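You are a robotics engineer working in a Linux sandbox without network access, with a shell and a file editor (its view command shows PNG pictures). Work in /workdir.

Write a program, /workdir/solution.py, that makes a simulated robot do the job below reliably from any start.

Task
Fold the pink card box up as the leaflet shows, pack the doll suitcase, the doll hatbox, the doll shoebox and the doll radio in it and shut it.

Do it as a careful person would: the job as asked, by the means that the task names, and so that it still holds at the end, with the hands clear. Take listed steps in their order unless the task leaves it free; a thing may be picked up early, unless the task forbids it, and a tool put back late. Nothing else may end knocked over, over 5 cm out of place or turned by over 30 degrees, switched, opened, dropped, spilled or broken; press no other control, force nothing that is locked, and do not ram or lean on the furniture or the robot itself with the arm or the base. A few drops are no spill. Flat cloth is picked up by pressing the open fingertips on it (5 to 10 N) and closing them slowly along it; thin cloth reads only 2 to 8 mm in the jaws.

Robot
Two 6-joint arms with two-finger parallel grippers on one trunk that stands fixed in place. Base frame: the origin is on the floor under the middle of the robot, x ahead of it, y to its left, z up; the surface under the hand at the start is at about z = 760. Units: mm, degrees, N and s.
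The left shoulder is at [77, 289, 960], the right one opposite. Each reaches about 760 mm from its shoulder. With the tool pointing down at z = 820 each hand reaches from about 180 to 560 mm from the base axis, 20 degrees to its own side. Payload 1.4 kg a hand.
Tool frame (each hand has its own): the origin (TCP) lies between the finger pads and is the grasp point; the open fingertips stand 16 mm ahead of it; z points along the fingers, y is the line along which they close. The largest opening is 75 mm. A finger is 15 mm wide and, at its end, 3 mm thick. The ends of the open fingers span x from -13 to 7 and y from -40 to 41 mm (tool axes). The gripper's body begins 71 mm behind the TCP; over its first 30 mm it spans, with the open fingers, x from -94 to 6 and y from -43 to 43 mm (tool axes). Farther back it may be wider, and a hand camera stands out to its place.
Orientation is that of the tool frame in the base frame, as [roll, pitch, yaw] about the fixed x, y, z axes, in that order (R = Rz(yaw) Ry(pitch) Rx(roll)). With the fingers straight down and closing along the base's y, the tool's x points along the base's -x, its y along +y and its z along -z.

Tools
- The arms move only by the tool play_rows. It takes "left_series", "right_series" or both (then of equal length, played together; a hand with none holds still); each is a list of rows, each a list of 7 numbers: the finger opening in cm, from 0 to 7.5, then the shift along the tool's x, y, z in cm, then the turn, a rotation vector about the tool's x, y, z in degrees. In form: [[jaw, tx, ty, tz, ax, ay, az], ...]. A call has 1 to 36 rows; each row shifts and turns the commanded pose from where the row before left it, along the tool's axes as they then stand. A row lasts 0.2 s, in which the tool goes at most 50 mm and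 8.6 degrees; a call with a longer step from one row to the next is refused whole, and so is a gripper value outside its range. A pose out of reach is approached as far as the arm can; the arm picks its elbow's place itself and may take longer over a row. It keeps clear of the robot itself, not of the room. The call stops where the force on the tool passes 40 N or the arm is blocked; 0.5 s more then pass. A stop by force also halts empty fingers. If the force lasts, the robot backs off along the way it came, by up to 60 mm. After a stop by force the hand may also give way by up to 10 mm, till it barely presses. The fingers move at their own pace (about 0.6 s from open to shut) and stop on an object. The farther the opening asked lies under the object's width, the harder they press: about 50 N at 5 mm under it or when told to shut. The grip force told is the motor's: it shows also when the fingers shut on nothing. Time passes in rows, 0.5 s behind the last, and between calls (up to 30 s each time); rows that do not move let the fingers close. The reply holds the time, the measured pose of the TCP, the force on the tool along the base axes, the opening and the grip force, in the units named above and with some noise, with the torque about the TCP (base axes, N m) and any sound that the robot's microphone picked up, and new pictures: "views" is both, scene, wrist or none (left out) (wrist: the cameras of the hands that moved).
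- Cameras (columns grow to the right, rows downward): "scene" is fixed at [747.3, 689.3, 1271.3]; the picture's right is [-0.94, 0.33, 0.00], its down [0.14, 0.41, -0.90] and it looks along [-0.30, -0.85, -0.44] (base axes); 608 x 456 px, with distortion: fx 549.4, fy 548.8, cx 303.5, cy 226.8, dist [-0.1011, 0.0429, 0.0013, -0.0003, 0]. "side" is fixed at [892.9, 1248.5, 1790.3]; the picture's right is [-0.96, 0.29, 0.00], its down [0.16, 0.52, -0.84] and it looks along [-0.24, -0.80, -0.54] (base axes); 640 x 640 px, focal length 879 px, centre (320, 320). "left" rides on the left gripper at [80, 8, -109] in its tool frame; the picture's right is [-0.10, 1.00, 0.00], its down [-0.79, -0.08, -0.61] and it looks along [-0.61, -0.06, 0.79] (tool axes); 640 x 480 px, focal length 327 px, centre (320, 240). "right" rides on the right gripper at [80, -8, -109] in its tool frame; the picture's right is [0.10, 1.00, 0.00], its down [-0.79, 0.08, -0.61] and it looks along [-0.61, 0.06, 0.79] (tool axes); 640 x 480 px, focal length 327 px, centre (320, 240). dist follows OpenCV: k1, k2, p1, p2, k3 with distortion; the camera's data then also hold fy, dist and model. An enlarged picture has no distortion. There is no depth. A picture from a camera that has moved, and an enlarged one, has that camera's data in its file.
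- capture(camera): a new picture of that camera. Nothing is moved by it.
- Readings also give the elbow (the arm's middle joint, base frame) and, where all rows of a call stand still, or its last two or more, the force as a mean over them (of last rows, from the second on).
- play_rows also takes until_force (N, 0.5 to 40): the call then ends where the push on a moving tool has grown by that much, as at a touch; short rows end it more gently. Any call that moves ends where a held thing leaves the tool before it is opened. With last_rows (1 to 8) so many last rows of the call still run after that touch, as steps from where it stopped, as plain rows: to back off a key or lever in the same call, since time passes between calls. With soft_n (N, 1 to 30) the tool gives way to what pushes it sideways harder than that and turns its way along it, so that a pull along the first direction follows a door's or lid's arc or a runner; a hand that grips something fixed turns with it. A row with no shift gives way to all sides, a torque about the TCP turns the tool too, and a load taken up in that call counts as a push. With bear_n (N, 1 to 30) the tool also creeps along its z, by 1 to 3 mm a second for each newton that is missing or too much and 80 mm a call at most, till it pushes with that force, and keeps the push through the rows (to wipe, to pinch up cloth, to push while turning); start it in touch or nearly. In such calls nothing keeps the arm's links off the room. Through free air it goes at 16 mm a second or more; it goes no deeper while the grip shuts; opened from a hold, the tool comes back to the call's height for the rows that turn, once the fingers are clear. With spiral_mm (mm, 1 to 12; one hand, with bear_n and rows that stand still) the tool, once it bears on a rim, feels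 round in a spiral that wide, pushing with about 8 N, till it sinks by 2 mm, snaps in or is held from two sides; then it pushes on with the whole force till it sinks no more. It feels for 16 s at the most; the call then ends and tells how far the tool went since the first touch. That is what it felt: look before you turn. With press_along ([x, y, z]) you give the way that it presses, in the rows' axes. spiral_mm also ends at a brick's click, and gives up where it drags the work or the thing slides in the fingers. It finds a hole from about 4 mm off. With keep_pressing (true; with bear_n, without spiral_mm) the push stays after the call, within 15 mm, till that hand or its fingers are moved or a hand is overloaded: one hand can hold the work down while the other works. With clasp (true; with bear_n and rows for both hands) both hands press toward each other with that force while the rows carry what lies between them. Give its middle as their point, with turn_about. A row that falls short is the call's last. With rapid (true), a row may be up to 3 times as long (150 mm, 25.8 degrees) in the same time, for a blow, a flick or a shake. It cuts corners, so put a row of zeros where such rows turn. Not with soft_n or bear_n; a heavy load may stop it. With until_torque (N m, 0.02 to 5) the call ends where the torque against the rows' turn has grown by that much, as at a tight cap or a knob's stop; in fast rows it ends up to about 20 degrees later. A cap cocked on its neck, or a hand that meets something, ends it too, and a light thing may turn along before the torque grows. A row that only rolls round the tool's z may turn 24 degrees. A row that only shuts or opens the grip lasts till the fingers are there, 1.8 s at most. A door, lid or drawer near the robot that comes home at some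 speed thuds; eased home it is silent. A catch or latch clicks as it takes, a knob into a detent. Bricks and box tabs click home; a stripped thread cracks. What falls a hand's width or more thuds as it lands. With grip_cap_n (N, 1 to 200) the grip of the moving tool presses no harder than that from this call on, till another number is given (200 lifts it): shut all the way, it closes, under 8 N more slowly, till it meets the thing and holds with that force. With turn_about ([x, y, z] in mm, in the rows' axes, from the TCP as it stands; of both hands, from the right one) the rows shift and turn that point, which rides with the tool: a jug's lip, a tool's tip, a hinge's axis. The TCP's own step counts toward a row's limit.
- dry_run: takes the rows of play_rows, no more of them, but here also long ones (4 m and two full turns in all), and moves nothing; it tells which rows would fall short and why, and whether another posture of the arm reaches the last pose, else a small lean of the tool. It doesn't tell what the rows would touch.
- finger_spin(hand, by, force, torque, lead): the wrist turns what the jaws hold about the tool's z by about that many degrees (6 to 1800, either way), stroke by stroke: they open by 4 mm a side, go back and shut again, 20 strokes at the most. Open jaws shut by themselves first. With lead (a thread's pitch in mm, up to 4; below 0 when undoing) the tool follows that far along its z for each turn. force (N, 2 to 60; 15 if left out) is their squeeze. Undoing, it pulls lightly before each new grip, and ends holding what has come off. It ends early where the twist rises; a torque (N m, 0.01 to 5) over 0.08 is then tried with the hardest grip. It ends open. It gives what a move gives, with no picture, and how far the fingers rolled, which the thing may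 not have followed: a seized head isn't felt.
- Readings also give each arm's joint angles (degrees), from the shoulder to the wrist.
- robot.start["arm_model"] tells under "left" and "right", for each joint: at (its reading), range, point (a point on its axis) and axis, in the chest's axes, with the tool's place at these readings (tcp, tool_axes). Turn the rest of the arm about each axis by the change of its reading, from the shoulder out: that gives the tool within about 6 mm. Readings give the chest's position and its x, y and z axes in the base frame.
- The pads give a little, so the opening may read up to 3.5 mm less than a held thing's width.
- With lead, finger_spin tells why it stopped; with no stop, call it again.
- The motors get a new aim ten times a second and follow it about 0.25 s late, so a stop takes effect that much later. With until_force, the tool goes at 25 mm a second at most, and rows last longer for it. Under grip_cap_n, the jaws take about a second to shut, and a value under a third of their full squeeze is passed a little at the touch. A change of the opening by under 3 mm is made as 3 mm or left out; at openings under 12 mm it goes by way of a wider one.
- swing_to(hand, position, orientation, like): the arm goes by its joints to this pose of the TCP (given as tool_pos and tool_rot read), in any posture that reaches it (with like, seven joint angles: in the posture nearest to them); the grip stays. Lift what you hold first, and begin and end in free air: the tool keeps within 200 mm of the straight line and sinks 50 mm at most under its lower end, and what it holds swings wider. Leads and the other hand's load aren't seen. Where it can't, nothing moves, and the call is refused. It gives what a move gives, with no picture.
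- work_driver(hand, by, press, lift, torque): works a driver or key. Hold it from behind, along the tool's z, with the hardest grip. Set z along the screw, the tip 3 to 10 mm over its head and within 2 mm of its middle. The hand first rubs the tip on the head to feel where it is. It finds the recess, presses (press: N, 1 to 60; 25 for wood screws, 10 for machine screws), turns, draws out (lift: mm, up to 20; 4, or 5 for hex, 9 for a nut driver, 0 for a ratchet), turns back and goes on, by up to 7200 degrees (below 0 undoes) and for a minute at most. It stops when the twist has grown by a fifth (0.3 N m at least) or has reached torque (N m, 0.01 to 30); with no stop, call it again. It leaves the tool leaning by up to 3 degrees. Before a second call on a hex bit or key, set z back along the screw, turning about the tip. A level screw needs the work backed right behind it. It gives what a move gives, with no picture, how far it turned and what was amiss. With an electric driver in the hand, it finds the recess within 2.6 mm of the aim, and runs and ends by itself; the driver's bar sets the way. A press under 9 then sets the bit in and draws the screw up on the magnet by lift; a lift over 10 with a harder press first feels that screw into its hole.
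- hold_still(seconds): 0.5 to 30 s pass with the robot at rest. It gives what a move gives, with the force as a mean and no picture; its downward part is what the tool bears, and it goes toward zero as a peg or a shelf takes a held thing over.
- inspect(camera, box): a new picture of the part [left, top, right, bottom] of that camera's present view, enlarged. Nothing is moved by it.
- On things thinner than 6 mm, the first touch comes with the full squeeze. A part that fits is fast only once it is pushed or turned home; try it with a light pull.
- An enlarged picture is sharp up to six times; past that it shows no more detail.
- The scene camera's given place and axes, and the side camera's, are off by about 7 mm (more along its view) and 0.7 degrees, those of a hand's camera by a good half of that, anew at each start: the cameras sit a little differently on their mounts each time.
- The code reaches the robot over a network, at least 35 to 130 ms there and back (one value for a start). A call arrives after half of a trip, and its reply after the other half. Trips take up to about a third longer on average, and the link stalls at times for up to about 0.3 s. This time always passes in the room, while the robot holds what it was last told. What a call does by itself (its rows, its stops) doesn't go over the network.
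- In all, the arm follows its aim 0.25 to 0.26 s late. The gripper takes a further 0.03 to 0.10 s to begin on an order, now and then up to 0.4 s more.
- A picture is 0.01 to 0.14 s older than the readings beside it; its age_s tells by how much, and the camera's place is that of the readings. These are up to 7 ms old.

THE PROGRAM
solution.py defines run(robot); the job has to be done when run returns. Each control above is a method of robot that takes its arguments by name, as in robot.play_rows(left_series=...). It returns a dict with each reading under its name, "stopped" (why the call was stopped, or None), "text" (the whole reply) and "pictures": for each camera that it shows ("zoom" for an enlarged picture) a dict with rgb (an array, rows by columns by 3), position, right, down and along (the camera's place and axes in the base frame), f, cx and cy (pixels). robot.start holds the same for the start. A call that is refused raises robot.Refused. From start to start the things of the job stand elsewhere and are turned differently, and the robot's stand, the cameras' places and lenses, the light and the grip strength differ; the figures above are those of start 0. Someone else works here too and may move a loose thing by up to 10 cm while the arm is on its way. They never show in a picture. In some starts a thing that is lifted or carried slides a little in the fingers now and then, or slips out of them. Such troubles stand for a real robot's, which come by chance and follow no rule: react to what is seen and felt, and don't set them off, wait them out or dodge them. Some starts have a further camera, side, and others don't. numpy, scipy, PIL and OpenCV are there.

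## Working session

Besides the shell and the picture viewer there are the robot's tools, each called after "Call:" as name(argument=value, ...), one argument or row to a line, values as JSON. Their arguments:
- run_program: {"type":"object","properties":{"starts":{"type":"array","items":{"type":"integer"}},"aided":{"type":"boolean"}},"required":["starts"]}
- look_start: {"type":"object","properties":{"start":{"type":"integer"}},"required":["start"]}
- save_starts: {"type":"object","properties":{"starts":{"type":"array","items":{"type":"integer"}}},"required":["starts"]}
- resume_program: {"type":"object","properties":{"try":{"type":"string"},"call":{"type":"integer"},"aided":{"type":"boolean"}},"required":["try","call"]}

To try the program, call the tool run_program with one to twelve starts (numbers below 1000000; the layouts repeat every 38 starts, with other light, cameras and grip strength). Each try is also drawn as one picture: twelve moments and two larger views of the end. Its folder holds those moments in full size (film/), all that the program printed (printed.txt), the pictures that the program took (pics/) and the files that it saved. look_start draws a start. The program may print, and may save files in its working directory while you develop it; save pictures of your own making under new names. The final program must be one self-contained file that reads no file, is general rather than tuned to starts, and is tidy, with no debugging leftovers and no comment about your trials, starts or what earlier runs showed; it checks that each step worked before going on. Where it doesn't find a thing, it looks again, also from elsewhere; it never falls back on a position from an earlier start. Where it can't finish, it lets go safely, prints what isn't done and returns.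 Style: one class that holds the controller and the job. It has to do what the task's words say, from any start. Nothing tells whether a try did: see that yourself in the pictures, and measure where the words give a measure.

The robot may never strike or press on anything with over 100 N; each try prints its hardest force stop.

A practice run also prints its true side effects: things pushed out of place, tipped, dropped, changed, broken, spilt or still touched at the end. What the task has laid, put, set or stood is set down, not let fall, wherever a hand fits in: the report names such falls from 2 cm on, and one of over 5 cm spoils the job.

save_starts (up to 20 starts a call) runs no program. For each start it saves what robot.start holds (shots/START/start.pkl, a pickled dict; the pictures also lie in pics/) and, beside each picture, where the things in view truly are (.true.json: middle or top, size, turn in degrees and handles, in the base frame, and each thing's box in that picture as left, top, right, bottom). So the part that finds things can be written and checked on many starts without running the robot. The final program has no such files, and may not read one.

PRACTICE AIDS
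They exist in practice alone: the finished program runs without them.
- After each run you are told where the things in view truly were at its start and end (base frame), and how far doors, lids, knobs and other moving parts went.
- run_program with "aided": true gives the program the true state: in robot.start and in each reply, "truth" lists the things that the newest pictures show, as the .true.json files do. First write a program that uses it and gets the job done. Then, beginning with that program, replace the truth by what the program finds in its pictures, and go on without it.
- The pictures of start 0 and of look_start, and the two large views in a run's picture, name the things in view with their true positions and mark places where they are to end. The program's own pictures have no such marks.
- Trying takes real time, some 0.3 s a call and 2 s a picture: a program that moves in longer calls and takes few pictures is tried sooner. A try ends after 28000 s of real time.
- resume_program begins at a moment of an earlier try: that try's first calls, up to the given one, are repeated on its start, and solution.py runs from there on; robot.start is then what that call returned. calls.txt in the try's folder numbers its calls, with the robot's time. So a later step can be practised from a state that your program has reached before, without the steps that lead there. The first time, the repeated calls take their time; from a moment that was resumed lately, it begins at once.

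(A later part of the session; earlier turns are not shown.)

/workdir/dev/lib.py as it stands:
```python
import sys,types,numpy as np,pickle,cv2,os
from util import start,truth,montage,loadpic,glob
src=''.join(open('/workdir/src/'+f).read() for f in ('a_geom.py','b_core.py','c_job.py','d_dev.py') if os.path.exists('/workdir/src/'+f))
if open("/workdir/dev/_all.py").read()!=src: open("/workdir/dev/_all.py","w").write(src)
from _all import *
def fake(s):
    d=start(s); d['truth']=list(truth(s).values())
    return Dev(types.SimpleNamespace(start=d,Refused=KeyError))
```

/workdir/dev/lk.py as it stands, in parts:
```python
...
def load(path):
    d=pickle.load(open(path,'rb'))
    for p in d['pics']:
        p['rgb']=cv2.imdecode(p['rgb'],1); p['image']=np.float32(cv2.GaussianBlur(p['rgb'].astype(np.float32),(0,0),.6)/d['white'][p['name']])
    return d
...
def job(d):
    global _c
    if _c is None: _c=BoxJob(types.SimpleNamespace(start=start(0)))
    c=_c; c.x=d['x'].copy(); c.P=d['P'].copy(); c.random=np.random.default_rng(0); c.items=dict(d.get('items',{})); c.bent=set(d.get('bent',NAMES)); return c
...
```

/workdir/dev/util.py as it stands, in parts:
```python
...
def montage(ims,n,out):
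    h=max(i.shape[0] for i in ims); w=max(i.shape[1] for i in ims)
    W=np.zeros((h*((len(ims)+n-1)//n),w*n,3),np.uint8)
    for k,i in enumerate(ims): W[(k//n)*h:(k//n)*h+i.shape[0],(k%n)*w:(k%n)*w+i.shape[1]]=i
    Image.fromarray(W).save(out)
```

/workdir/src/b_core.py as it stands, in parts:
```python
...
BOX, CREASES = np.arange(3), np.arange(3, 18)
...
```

```bash
cd /workdir/dev; python lg.py 077 8 1151 1260 | grep -v "miss\|lead" | head -12; echo =====;  python lg.py 077 9 1077 1200 | grep -v "miss\|lead" | tail -n +9; echo ====; python lg.py 077 7 1025 1056 | grep  "lead\|shut"
```

```text
1154 r shut_lid tip [-3 -64 70] err [-6 3 3] F [-1 -3 1] w 0 flap=91
1156 l shut_lid tip [-11 13 80] err [-6 -2 -2] F [-2 4 3] w 0
1162 r shut_lid tip [-1 -55 60] err [-6 5 6] F [0 -3 1] w 0 lid=66 flap=102 box [401 -221 -22]
1164 l shut_lid tip [-11 9 80] err [-6 -5 0] F [-3 5 2] w 0 back=90 lid=64 flap=106
1170 r shut_lid tip [0 -57 57] err [-4 8 8] F [-2 -2 0] w 0 lid=65
1180 r shut_lid tip [7 -102 81] err [8 -14 -6] F [1 -4 -3] w 0 lid=68 flap=41 box [403 -236 -21]
1186 l shut_lid tip [-7 4 99] err [-2 -2 -4] F [1 -1 -1] w 0 lid=80 flap=1 wingR=96
 look 66 n4 q37 off [2 2 0] inner:100/95 back:86/87 lid:79/80 flap:88/1 rearL:94/90
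 look 67 n4 q-17 off [2 0 1] inner:99/95 back:54/87 lid:45/46 flap:88/2 rearL:94/90 lid=46 flap=2
 look 68 n8 q-15 off [3 1 1] inner:100/95 back:43/87 lid:47/46 flap:88/2 rearL:94/90
 look 69 n14 q-19 off [4 2 1] inner:100/95 back:100/87 lid:75/46 flap:88/2 rearL:94/90
 look 70 n22 q-53 ['back', 'lid'] off [-16 27 90] inner:100/95 back:87/49 lid:91/46 flap:88/2 rearR:93/89 rearL:94/90 back=49
=====
 look 69 n2 q28 off [2 0 0]
1099 r shut_lid tip [-10 -118 78] err [1 -1 2] F [-3 3 0] w 0
 chose right q [0 29 97 58 85 65] lean 5 at [-18 -101 102] hold None 0s
 look 70 n3 q31 off [2 0 0]
1106 r shut_lid tip [-19 -94 87] err [0 -1 0] F [0 0 1] w 0 lid=61
1108 r shut_lid tip [-18 -81 88] err [0 0 1] F [2 -4 -1] w 0
1110 l shut_lid tip [0 18 79] err [-1 3 -4] F [-2 3 3] w 0
1114 r shut_lid tip [-19 -75 78] err [-2 0 1] F [0 -2 1] w 0 flap=70
1116 l shut_lid tip [0 18 80] err [0 3 -4] F [0 1 2] w 0
1120 r shut_lid tip [-19 -64 67] err [-3 4 1] F [-2 -1 2] w 0 back=89 lid=64 flap=89
1122 l shut_lid tip [0 17 79] err [-1 2 -3] F [-1 4 4] w 0
1128 r shut_lid tip [-19 -55 58] err [-6 8 2] F [0 -3 1] w 0 back=87 lid=68 flap=96 box [384 -144 22]
1130 l shut_lid tip [0 14 79] err [-1 1 -2] F [0 3 4] w 0 back=89 lid=66 flap=98
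1136 r shut_lid tip [-17 -58 58] err [-6 8 5] F [-1 -2 1] w 0
1146 r shut_lid tip [-20 -88 86] err [-1 0 -2] F [0 0 0] w 0 rearR=89
1154 l shut_lid tip [2 9 99] err [0 1 -4] F [2 -1 -1] w 0
 look 71 n4 q40 off [1 0 0] back:87/88 lid:91/95 rearL:95/90
 look 72 n4 q41 off [1 1 0] back:87/88 lid:91/95 rearL:95/90
====
1025 l shut_lid tip [2 -67 68] err [-3 6 5] F [0 -2 1] w 0 flap=75
1027 r shut_lid tip [0 17 82] err [1 2 0] F [0 3 2] w 0
1029 l lead tip [2 -68 67] err [-4 5 4] F [-2 -1 0] w 0 lid=60
1031 l shut_lid tip [2 -58 59] err [-4 6 6] F [1 -3 0] w 0 flap=93
1033 r shut_lid tip [0 16 82] err [1 2 1] F [-1 5 6] w 0
1035 l lead tip [2 -59 58] err [-4 5 5] F [1 -3 -2] w 0
1037 l shut_lid tip [2 -58 58] err [-5 6 7] F [0 -4 0] w 0
1039 r lead tip [0 14 78] err [1 4 5] F [0 6 11] w 0 lid=63 flap=89
1041 r lead tip [0 13 78] err [1 8 18] F [0 12 20] w 0
1043 r lead tip [0 13 77] err [1 13 25] F [1 16 26] w 0 rearL=96
1045 r lead tip [-2 7 69] err [0 12 25] F [1 15 25] w 0 top=82 inner=97 lid=71 flap=98 rearL=109
1047 l shut_lid tip [1 -92 86] err [-1 -3 -2] F [0 0 -1] w 0 box [341 -72 166]
1049 r lead tip [-5 -12 68] err [-4 -12 28] F [2 4 19] w 0 flap=97 rearL=103
1051 r lead tip [-5 -12 68] err [-4 -12 35] F [1 6 25] w 0
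1053 r lead tip [-4 -12 65] err [-3 -12 40] F [1 10 28] w 0
1055 r shut_lid tip [-1 5 107] err [0 -1 4] F [0 0 -1] w 0 back=88 flap=58
```

```bash
cd /workdir/dev; python - <<'E'
from lk import *
ims=[]
for n in (68,69):
    d=load(f'/workdir/runs/077_start7/look{n:03d}.pkl'); c=job(d); c.x[CREASES]=d['true']
    for p in d['pics']:
        if n==69 or p['name']=='left':
            ims.append(cv2.resize(p['rgb'],(720,540),interpolation=cv2.INTER_CUBIC))
montage(ims[:4] if len(ims)<5 else [ims[0],ims[1],ims[3],ims[4]],2,'/workdir/m1.png')
E
grep -n -A22 "^PANELS" ../src/a_geom.py | cut -c1-190
```

```text
233:PANELS = box_panels()
234-NAMES = list(PANELS)
235-NUMBER = {name: k for k, name in enumerate(NAMES)}
236-SWINGS = np.array([(-45, 175) if 'ear' in name else (0, 96 if name in ('front', 'back', 'lid') else 120) for name in NAMES])
237-TORQUE = 190.0  # N mm that it takes to fold a long crease
238-MIDDLE, RIM = ((-60, -55), (60, 55)), ((-40, -67), (40, -66.5))
239-# A panel's width, the stretch of its edge where it is pushed, and where the box is then held down.
240-STROKES = {'sideL': (48.1, (-40, 40), MIDDLE), 'sideR': (48.1, (-40, 40), MIDDLE), 'flap': (40.3, (-40, 40), ((-45, 135), (45, 190))),
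241-           'wingL': (40, (182, 220), ((-25, 150), (70, 225))), 'wingR': (40, (182, 220), ((-70, 150), (25, 225)))}
242-# Where a wall that stands is gripped: between two points of the flat blank, and the way in from its edge.
243-GRIPS = {'sideL': ([(-130, -35, 1.5), (-130, 48, 1.5)], X), 'sideR': ([(130, -35, 1.5), (130, 48, 1.5)], -X),
244-         'wingL': ([(-117, 168, 1.5), (-117, 205, 1.5)], X), 'wingR': ([(117, 168, 1.5), (117, 205, 1.5)], -X),
245-         'front': ([(-70, -113, 4), (70, -113, 4)], Y)}
246-# Where a panel is held down, and by which walls the rest of the blank is then tipped up.
247-TIPPING = {'front': (((-22, -92), (22, -83)), ('sideL', 'sideR')),
248-           'sideL': (((-116, -30), (-107, 30)), ('sideR',)), 'sideR': (((107, -30), (116, 30)), ('sideL',)),
249-           'wingL': (((-109, 182), (-102, 212)), ('sideR', 'wingR')), 'wingR': (((102, 182), (109, 212)), ('sideL', 'wingL')),
250-           'flap': (((-25, 263), (25, 270)), ('sideL', 'sideR', 'wingL', 'wingR'))}
251-
252-
253-def carriers(name):
254-    """The panels whose creases move this one."""
255-    return [name] + carriers(PANELS[name][0]) if PANELS[name][0] else []
```

View /workdir/m1.png

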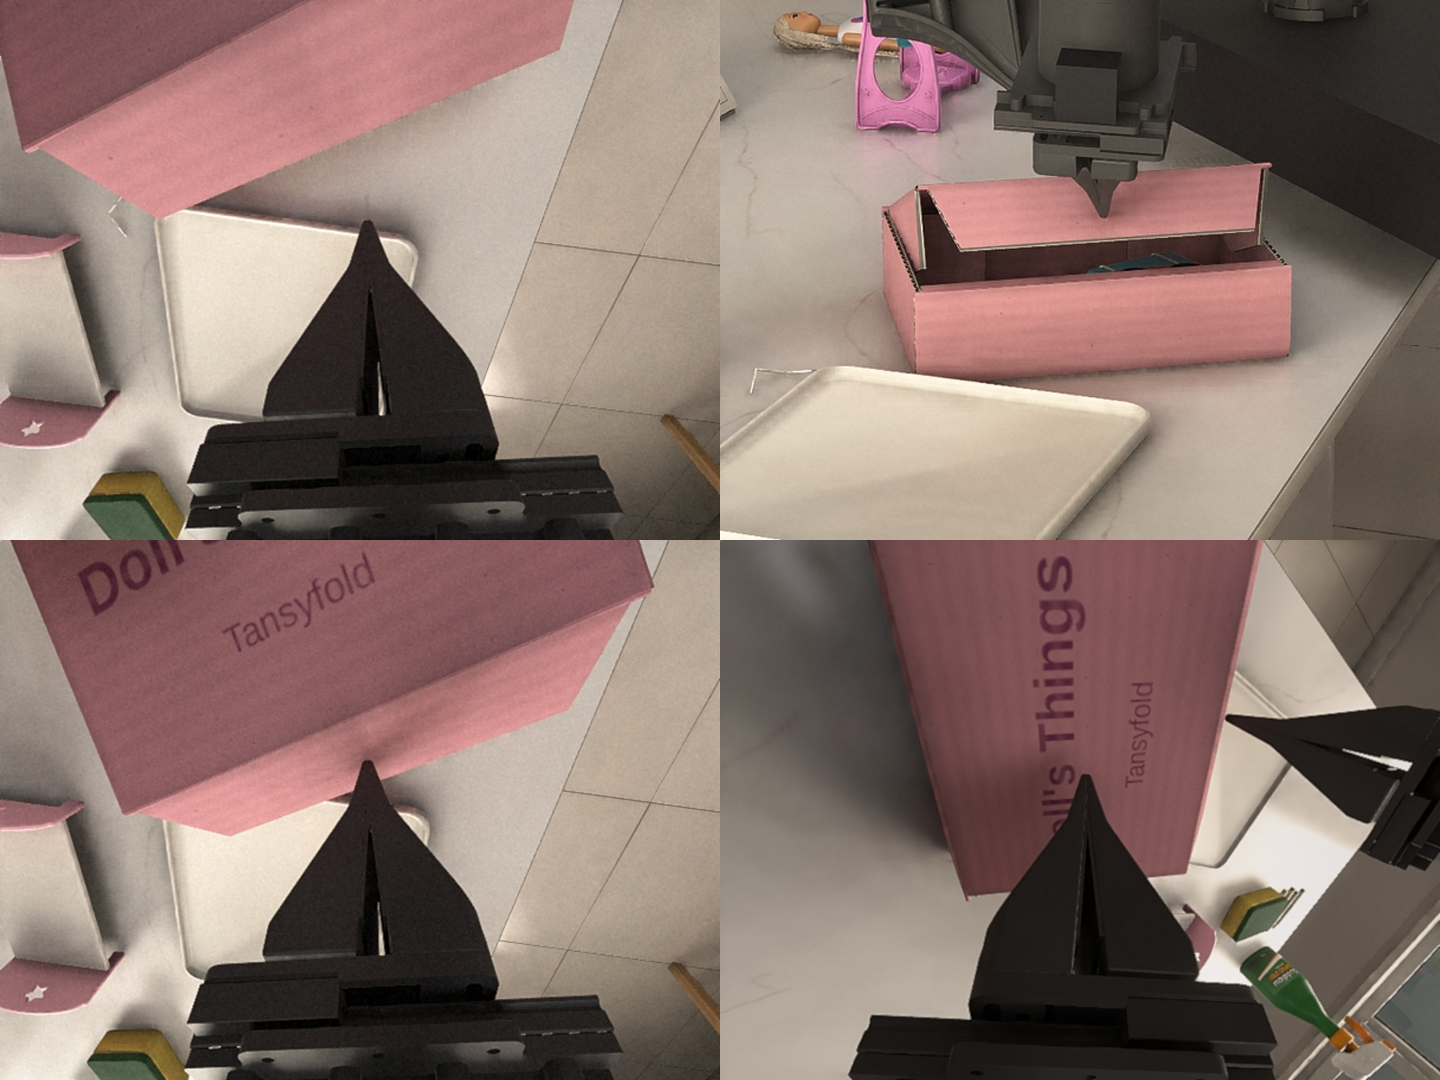

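```bash
cd /workdir/dev; sed -n '/^def box_panels/,/^PANELS/p' ../src/a_geom.py | cut -c1-200; python lg.py 077 7 247 394 | grep -i "rearL\|STEP\|TROUBLE" | cut -c1-150; grep -h "rearL=\|rearR=" ../runs/077_start7/log.txt | tail -12 | cut -c1-20,100-220
```

```text
def box_panels():
    """name: parent, a point on the crease, its direction, the outline (anticlockwise), its cut edges."""
    def mirror(outline):
        return [(-x, y) for x, y in outline][::-1]

    def both(half):
        return half + mirror(half)

    panels = {
        'base': (None, (0, 0), (1, 0), both([(96.5, -71.5), (96.5, 71.5)]), []),
        'front': ('base', (0, -71.5), (-1, 0), both([(98, -119.5), (98, -71.5)]), [0, 2]),
        'top': ('front', (0, -119.5), (-1, 0), both([(93.5, -126.4), (93.5, -119.5)]), []),
        'inner': ('top', (0, -126.4), (-1, 0), both([(90.4, -172.9), (93.5, -126.4)]), [0, 2]),
        'back': ('base', (0, 71.5), (1, 0), both([(96.3, 71.5), (96.3, 119.5)]), [0, 2]),
        'lid': ('back', (0, 119.5), (1, 0), both([(92, 119.5), (92, 253.2)]), []),
        'flap': ('lid', (0, 253.2), (1, 0), both([(87, 253.2), (75.3, 293.5)]), [0, 1, 2])}
    for tag, s in (('R', 1), ('L', -1)):
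        for name, parent, point, axis, outline, cuts in (
                ('side', 'base', (96.5, 0), (0, -1), [(96.5, -68.3), (144.6, -68.3), (144.6, 68.3), (96.5, 68.3)], [1]),
                ('ear', 'side' + tag, (0, -68.3), (-1, 0),
                 [(99.6, -68.3), (99.6, -128.3), (132.8, -128.3), (142.9, -108), (142.9, -68.3)], [0, 1, 2, 3]),
                ('rear', 'side' + tag, (0, 68.3), (1, 0),
                 [(99.6, 68.3), (142.9, 68.3), (142.9, 104), (132.8, 124), (99.6, 124)], [1, 2, 3, 4]),
                ('wing', 'lid', (92, 0), (0, -1),
                 [(92, 125), (99, 126), (107, 131), (115.5, 141), (124, 153), (132, 170), (132, 231.4), (92, 247)],
                 [1, 2, 3, 4, 5, 6])):
            if s < 0:
                outline, cuts = mirror(outline), [(len(outline) - 2 - i) % len(outline) for i in cuts]
            panels[name + tag] = (parent, (s * point[0], point[1]), (axis[0], s * axis[1]), outline, cuts)
    return {name: (parent, np.array([*point, 1.5]), np.array([*axis, 0.]), np.array(outline, float), cuts)
            for name, (parent, point, axis, outline, cuts) in panels.items()}


PANELS = box_panels()
 STEP rearL
267 r fold_ear tip [-98 38 34] err [2 5 -1] F [2 1 1] w 2 sideL=90 rearL=26
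 look 13 n3 q54 off [0 0 -1] rearL:26/26
 STEP rearR
 STEP earL
 STEP earR
 STEP rearL
345 r fold_ear tip [-98 37 34] err [2 4 -1] F [2 0 1] w 2 sideL=90 rearL=37
 look 20 n3 q51 ['rearL'] off [0 0 0] rearL:36/37
 vantage ['rearL']
 look 21 n4 q52 off [0 0 0] rearL:36/37
 STEP earR
 STEP rearL
362 r fold_ear tip [-95 41 28] err [4 8 -6] F [4 0 1] w 7 sideL=89 rearL=172
364 r fold_ear tip [-86 38 64] err [3 4 -7] F [0 0 -1] w 12 sideL=92 rearL=94
 look 23 n3 q51 off [0 0 0] rearL:94/94
 STEP earR
 STEP earR
 STEP earR
 STEP earR
267 r fold_ear tip [ t=421/594
292 r fold_ear tip [ rearR=172 t=456/644
294 r fold_ear tip [48
345 r fold_ear tip [=37 t=533/767
362 r fold_ear tip [=172 t=553/810
364 r fold_ear tip [L=94 t=556/814
629 r tip tip [ 90.3=45 rearL=93 box [ 326. -301.  -16.] t=948/1447
666 l lead tip [-28.93 t=994/1514
1043 r lead tip [-0.
1045 r lead tip [-1.71 flap=98 rearL=109 t=1458/2234
1049 r lead tip [ -5103 t=1462/2241
   look 70 n8 q11  o flap=55 rearR=92 rearL=93 box [347. -70. 165.]
```

```bash
cd /workdir/dev; grep -n -B1 -A6 "^FINGER\|^TIP\|^STIFFNESS\|^GIVE" ../src/a_geom.py | cut -c1-200 | head -40; sed -n '/^def finger_points/,/^def link_balls/p' ../src/a_geom.py | cut -c1-200; sed -n '/^def foremost/,/^$/p' ../src/a_geom.py
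```

```text
80-FORE_BEND, TIP = 13.76, np.array([.75, 0, 15.5])
81:STIFFNESS = np.array([80, 80, 80, 10, 10, 10.])  # N m for a radian
82:GIVE = 195  # how far the tool may be sent beyond what it touches before the arm counts as blocked
83-MOUNT = {hand: (np.array([[-.0976 * s, .9952, 0], [-.787, -.0772 * s, -.6122], [-.6093, -.0597 * s, .7907]]).T,
84-                np.array([80, 7.8 * s, -109.4])) for hand, s in SIDE.items()}
85-
86-
87-def arm_foot(hand):
88-    return np.array([60, 300. * SIDE[hand], 960])
--
246-# Where a panel is held down, and by which walls the rest of the blank is then tipped up.
247:TIPPING = {'front': (((-22, -92), (22, -83)), ('sideL', 'sideR')),
248-           'sideL': (((-116, -30), (-107, 30)), ('sideR',)), 'sideR': (((107, -30), (116, 30)), ('sideL',)),
249-           'wingL': (((-109, 182), (-102, 212)), ('sideR', 'wingR')), 'wingR': (((102, 182), (109, 212)), ('sideL', 'wingL')),
250-           'flap': (((-25, 263), (25, 270)), ('sideL', 'sideR', 'wingL', 'wingR'))}
251-
252-
253-def carriers(name):
def finger_points(side, opening):
    """Corners of slices through one finger, in the tool frame."""
    slices = ((15.5, -5, 2.2), (8, -13, 3.6), (0, -22, 5), (-13, -39, 7), (-26, -58, 12), (-45, -95, 20), (-65, -95, 23))
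    return np.array([[[x, side * (opening / 2 + y), z] for x, y in ((6.5, 0), (6.5, thick), (back, thick), (back, 0))]
                     for z, back, thick in slices])


def finger_tip(side, opening):
    return TIP + np.multiply.outer(side * opening / 2, Y)


@lru_cache(64)
def hand_balls(opening):
    """Balls [x, y, z, radius] that outline the hand, in the tool frame."""
    balls = []
    for side in (1, -1):
        slices = finger_points(side, opening)
        for upper, lower in zip(slices[:-1], slices[1:]):
            for u in (0, .5):
                a, b, c, d = upper + u * (lower - upper)
                count = int((a[0] - d[0]) / 9) + 2
                balls += [[*p, 0] for p in np.r_[np.linspace(a, d, count), np.linspace(b, c, count)]]
    balls += [[x, y, -80, 15] for x in np.linspace(-82, -8, 5) for y in np.linspace(-30, 30, 4)]
    balls += [[-44, 0, z, 33] for z in (-110, -135, -166)]
    balls += [[x, 0, -124, 14] for x in (0, 20, 40, 60)] + [[90, 0, -117, 27]]
    return np.array(balls)


def link_balls(points, directions, side):
def foremost(axes, direction, depth=99.):
    """The point of a finger's pad that lies farthest in a direction, among those near its lowest point."""
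    x, z = [6.5, 6.5, -5, -13, -22, -39], [-20, 15.5, 15.5, 8, 0, -13]
    share = np.linspace(0, 5, 61)
    outline = np.c_[np.interp(share, range(6), x), 0 * share, np.interp(share, range(6), z)]
    placed = outline @ np.swapaxes(axes, -1, -2)
    near = placed[..., 2] <= placed[..., 2].min(-1, keepdims=True) + depth
    return outline[np.where(near, placed @ direction, -np.inf).argmax(-1)]
```

```bash
cd /workdir/dev; python lg.py 077 6 936 1040 | grep "look\|TROUB\|item"; sed -n '/^def edge_pixels/,/^def tint/p' ../src/a_geom.py | cut -c1-200 | head -90; python lk.py 077 8 56
```

```text
 look 73 n4 q37 off [-1 1 0]
 look 74 n3 q27 off [-1 1 0] back:35/34 lid:-1/-0
 item suitcase True [445 32 -49 4] off [6 6] -3 z 773 tilt 0
 item suitcase True [445 32 -49 4] off [6 6] -3 z 773 tilt 0
 look 75 n4 q18 off [-1 0 0]
TROUBLE the box isn't as it was
 look 76 n4 q32 off [-1 1 0]
 item suitcase True [448 31 -50 4] off [7 5] -4 z 773 tilt 0
 item suitcase True [447 30 -50 4] off [6 4] -4 z 773 tilt 0
 look 77 n4 q19 off [-1 0 0]
TROUBLE the box isn't as it was
 look 78 n4 q35 off [-1 1 0]
 item suitcase True [447 30 -50 4] off [6 6] -2 z 773 tilt 0
def edge_pixels(picture, axes, eye, frames, rows, free):
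    """Where rows of the card's cut edges show in a picture: their points in the flat blank, their pixels, the ways
    along and out of the card there, and whether they can be seen. Camera (box frame) and frames may be stacks."""
    def pixel(places):
        return project(picture, (places - eye[..., None, :]) @ axes)

    k = rows[:, 0].astype(int)
    turns, flat = frames[0][..., k, :, :], np.c_[rows[:, 1:3], 0 * k + 1.5]
    middles, normals, outward = apply(turns, flat) + frames[1][..., k, :], turns[..., 2], apply(turns[..., :2], rows[:, 3:5])
    facing = (normals * unit(eye[..., None, :] - middles)).sum(-1)
    lift = 1.5 * np.sign(facing)[..., None]
    points = middles + lift * normals
    at = pixel(points)
    along = unit(pixel(points + np.cross(normals, outward)) - at)
    across = along[..., ::-1] * [1, -1]
    across *= np.sign((across * (pixel(points + outward) - at)).sum(-1, keepdims=True))
    cut = ((pixel(middles - lift * normals) - at) * across).sum(-1)
    seen = (abs(facing) > .2) & (((points - eye[..., None, :]) @ axes)[..., 2] > 30)
    seen &= (at > 3).all(-1) & (at < np.array(free.shape[::-1]) - 4).all(-1)
    seen[seen] = free[at[seen, 1].astype(int), at[seen, 0].astype(int)]
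    seen &= ~card_between(frames, eye, points - 2 * outward, k) & ~card_between(frames, eye, points, k)
    outline = ~card_between(frames, eye, points + 2.5 * outward, k, 9)
    seen &= np.choose(rows[:, 5].astype(int), [outline & (cut < 0), outline | (cut > 1.5), True])
    return flat + lift * Z, at, along, across, seen


def card_edges(image, slack):
    """For twelve directions, how clearly the card's colour ends in that direction within some pixels of each pixel."""
    pink = cv2.GaussianBlur(np.clip((image[..., 0] - image[..., 1]) / (image[..., 0] + 8), 0, .5), (0, 0), BLUR)
    slopes = np.stack([cv2.Sobel(pink, -1, *order) for order in ((1, 0), (0, 1))], -1)
    slopes *= (grown(card_colour(image), -1, 4) / np.maximum(grown(pink, 3), .15))[..., None]
    falls = [-slopes @ np.float32([cos(a), sin(a)]) - .7 * abs(slopes @ np.float32([-sin(a), cos(a)])) for a in range(0, 360, 30)]
    return np.array([cv2.GaussianBlur(grown(np.clip(GAIN * (fall - FLOOR), 0, 1), slack), (0, 0), .6 * slack) for fall in falls])


LEASTF = .35
BLUR, FLOOR, GAIN, BASE, VETO, STRONG, WEAK, HSL, FSL = .8, .2, 3, .4, .5, 7, 2, 3, 1.6


def edge_strength(edges, pixels, across):
    """How clearly the card's colour ends at pixels, in the directions given across its edge."""
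    column, row = np.moveaxis(np.clip(pixels + .5, 0, np.array(edges.shape[:0:-1]) - 1).astype(int), -1, 0)
    return edges[np.round(atan2(across[..., 1], across[..., 0]) / 30).astype(int) % 12, row, column]


def support(views, poses, angles, panels):
    """For each pose and shape of the box, how well views bear out some of its panels: by their cut edges, less the
    edges and faces that should show and don't. Also how many points of the edges should show."""
    frames, boxes, origins = panel_frames(angles), about(Z, -poses[:, 2]), poses * [1, 1, 0] + TABLE * Z
    rows, faces = EDGES[panels[EDGES[:, 0].astype(int)]], card_points(frames)[:, panels[CARD[:, 0].astype(int)]]
    total, count = 0, 0
    for view in views:
        _, at, _, across, seen = edge_pixels(view.picture, boxes @ view.axes, apply(boxes, view.eye - origins), frames, rows, view.free)
        total += (seen * (edge_strength(view.edges, at, across) - BASE)).sum(1) - VETO * lookup(view, view.bare, faces @ boxes + origins[:, None]).sum(1)
        count += seen.sum(1)
    return total, count


def fingertip(grey, guess, reach=30):
    """The pixel of a dark finger's apex near a guess, or None."""
    zoom, (x0, y0) = 4, (guess - reach).astype(int)
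    grey = grey[y0:y0 + int(2.4 * reach), x0:x0 + 2 * reach].astype(np.float32)
    grey = cv2.GaussianBlur(cv2.resize(grey, None, fx=zoom, fy=zoom, interpolation=cv2.INTER_CUBIC), (0, 0), 2)
    level = (np.percentile(grey, 2) + np.percentile(grey, 60)) / 2
    for _ in range(2):
        dark = cv2.morphologyEx((grey < level).astype(np.uint8), cv2.MORPH_OPEN, np.ones((9, 9), np.uint8))
        _, labels, stats, _ = cv2.connectedComponentsWithStats(dark)
        rooted = [k for k in np.unique(labels[-1]) if k]
        if not rooted:
            return None
        rows, columns = np.nonzero(labels == max(rooted, key=lambda k: stats[k, 4]))
        top = rows.min()
        if not 3 * zoom <= top < len(grey) - 6 * zoom:
            return None
        middle = columns[rows < top + 3 * zoom].mean()
        j = int(middle)
        level = (grey[top + 3 * zoom:top + 5 * zoom, j].mean()
                 + np.median(grey[max(0, top - 5 * zoom):top - 2 * zoom, max(0, j - 8):j + 8])) / 2
    return np.array([x0 + (middle + .5) / zoom - .5, y0 + top / zoom - .5])
['slide', 'slide'] [] true [ 0. 90. 80. 98. 33.  1. 55. 90. 90. 92. 97. 91. 90. 92. 96.] sd [8.2 8.2 3. ]
left [-0.1  1.5 -1.3 -0.1  1.2  1.6 -0.4  3.7 -8.8 -0.2  0.3  0.1 -5.1 -2.2  0.2  0.1 -0.7]
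right [  0.    0.6   0.5  -0.6  -1.2  -1.2  -2.7  -3.4 -10.3  -0.5  -0.5   0.4   4.   -5.9  -1.2  -0.1  -1.1]
```

View /workdir/m1.png

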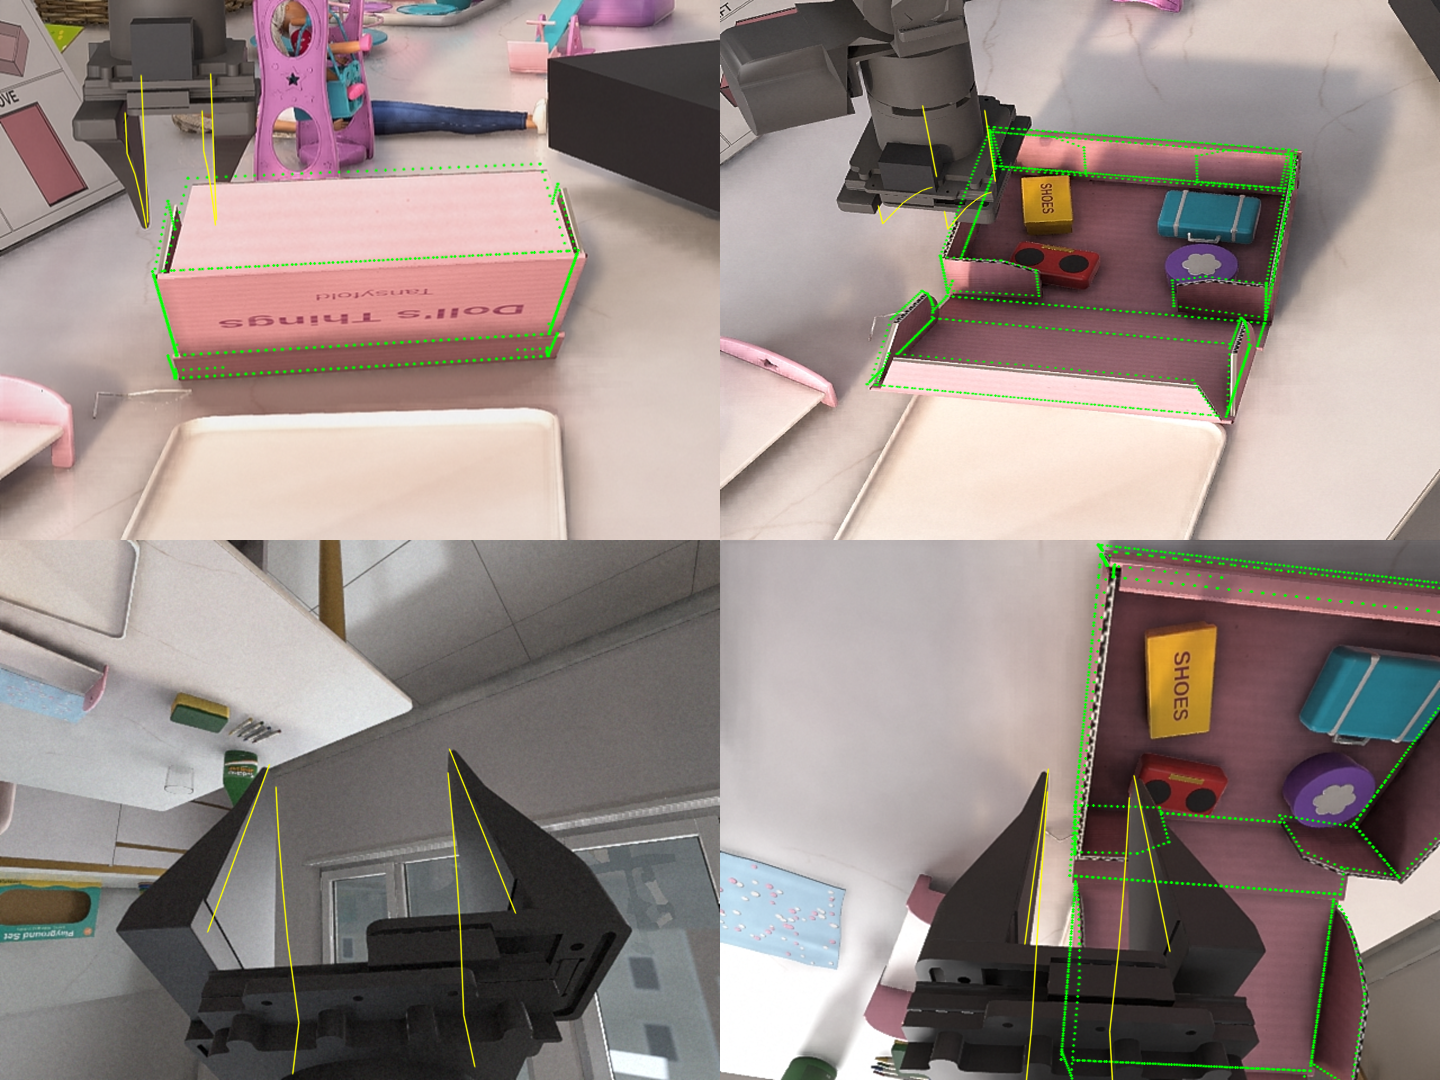

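```bash
cd /workdir; ls; wc -l src/*.py; ls runs | tail -12; nproc; free -g; df -h /workdir /tmp | cat
```

```text
dev
m1.png
m2.png
pics
runs
shots
solution.py
src
start0
   586 src/a_geom.py
   837 src/b_core.py
   965 src/c_job.py
   132 src/d_dev.py
    15 src/e1.py
    10 src/e10.py
     6 src/e11.py
    16 src/e12.py
     8 src/e13.py
    39 src/e14.py
    27 src/e15.py
    14 src/e16.py
     6 src/e17.py
    15 src/e18.py
     4 src/e19.py
    43 src/e2.py
    23 src/e20.py
    13 src/e21.py
     5 src/e22.py
    34 src/e23.py
    25 src/e24.py
    43 src/e25.py
    41 src/e26.py
    28 src/e3.py
    30 src/e4.py
    16 src/e5.py
    16 src/e6.py
    13 src/e7.py
    15 src/e8.py
     6 src/e9.py
  3031 total
076_start1
076_start2
076_start25
076_start33
076_start4
076_start5
077_start0
077_start3
077_start6
077_start7
077_start8
077_start9
2
               total        used        free      shared  buff/cache   available
Mem:               3           0           3           0           0           3
Swap:              0           0           0
Filesystem      Size  Used Avail Use% Mounted on
/dev/vda        252G  5.7G   76G   7% /
/dev/vda        252G  5.7G   76G   7% /
```

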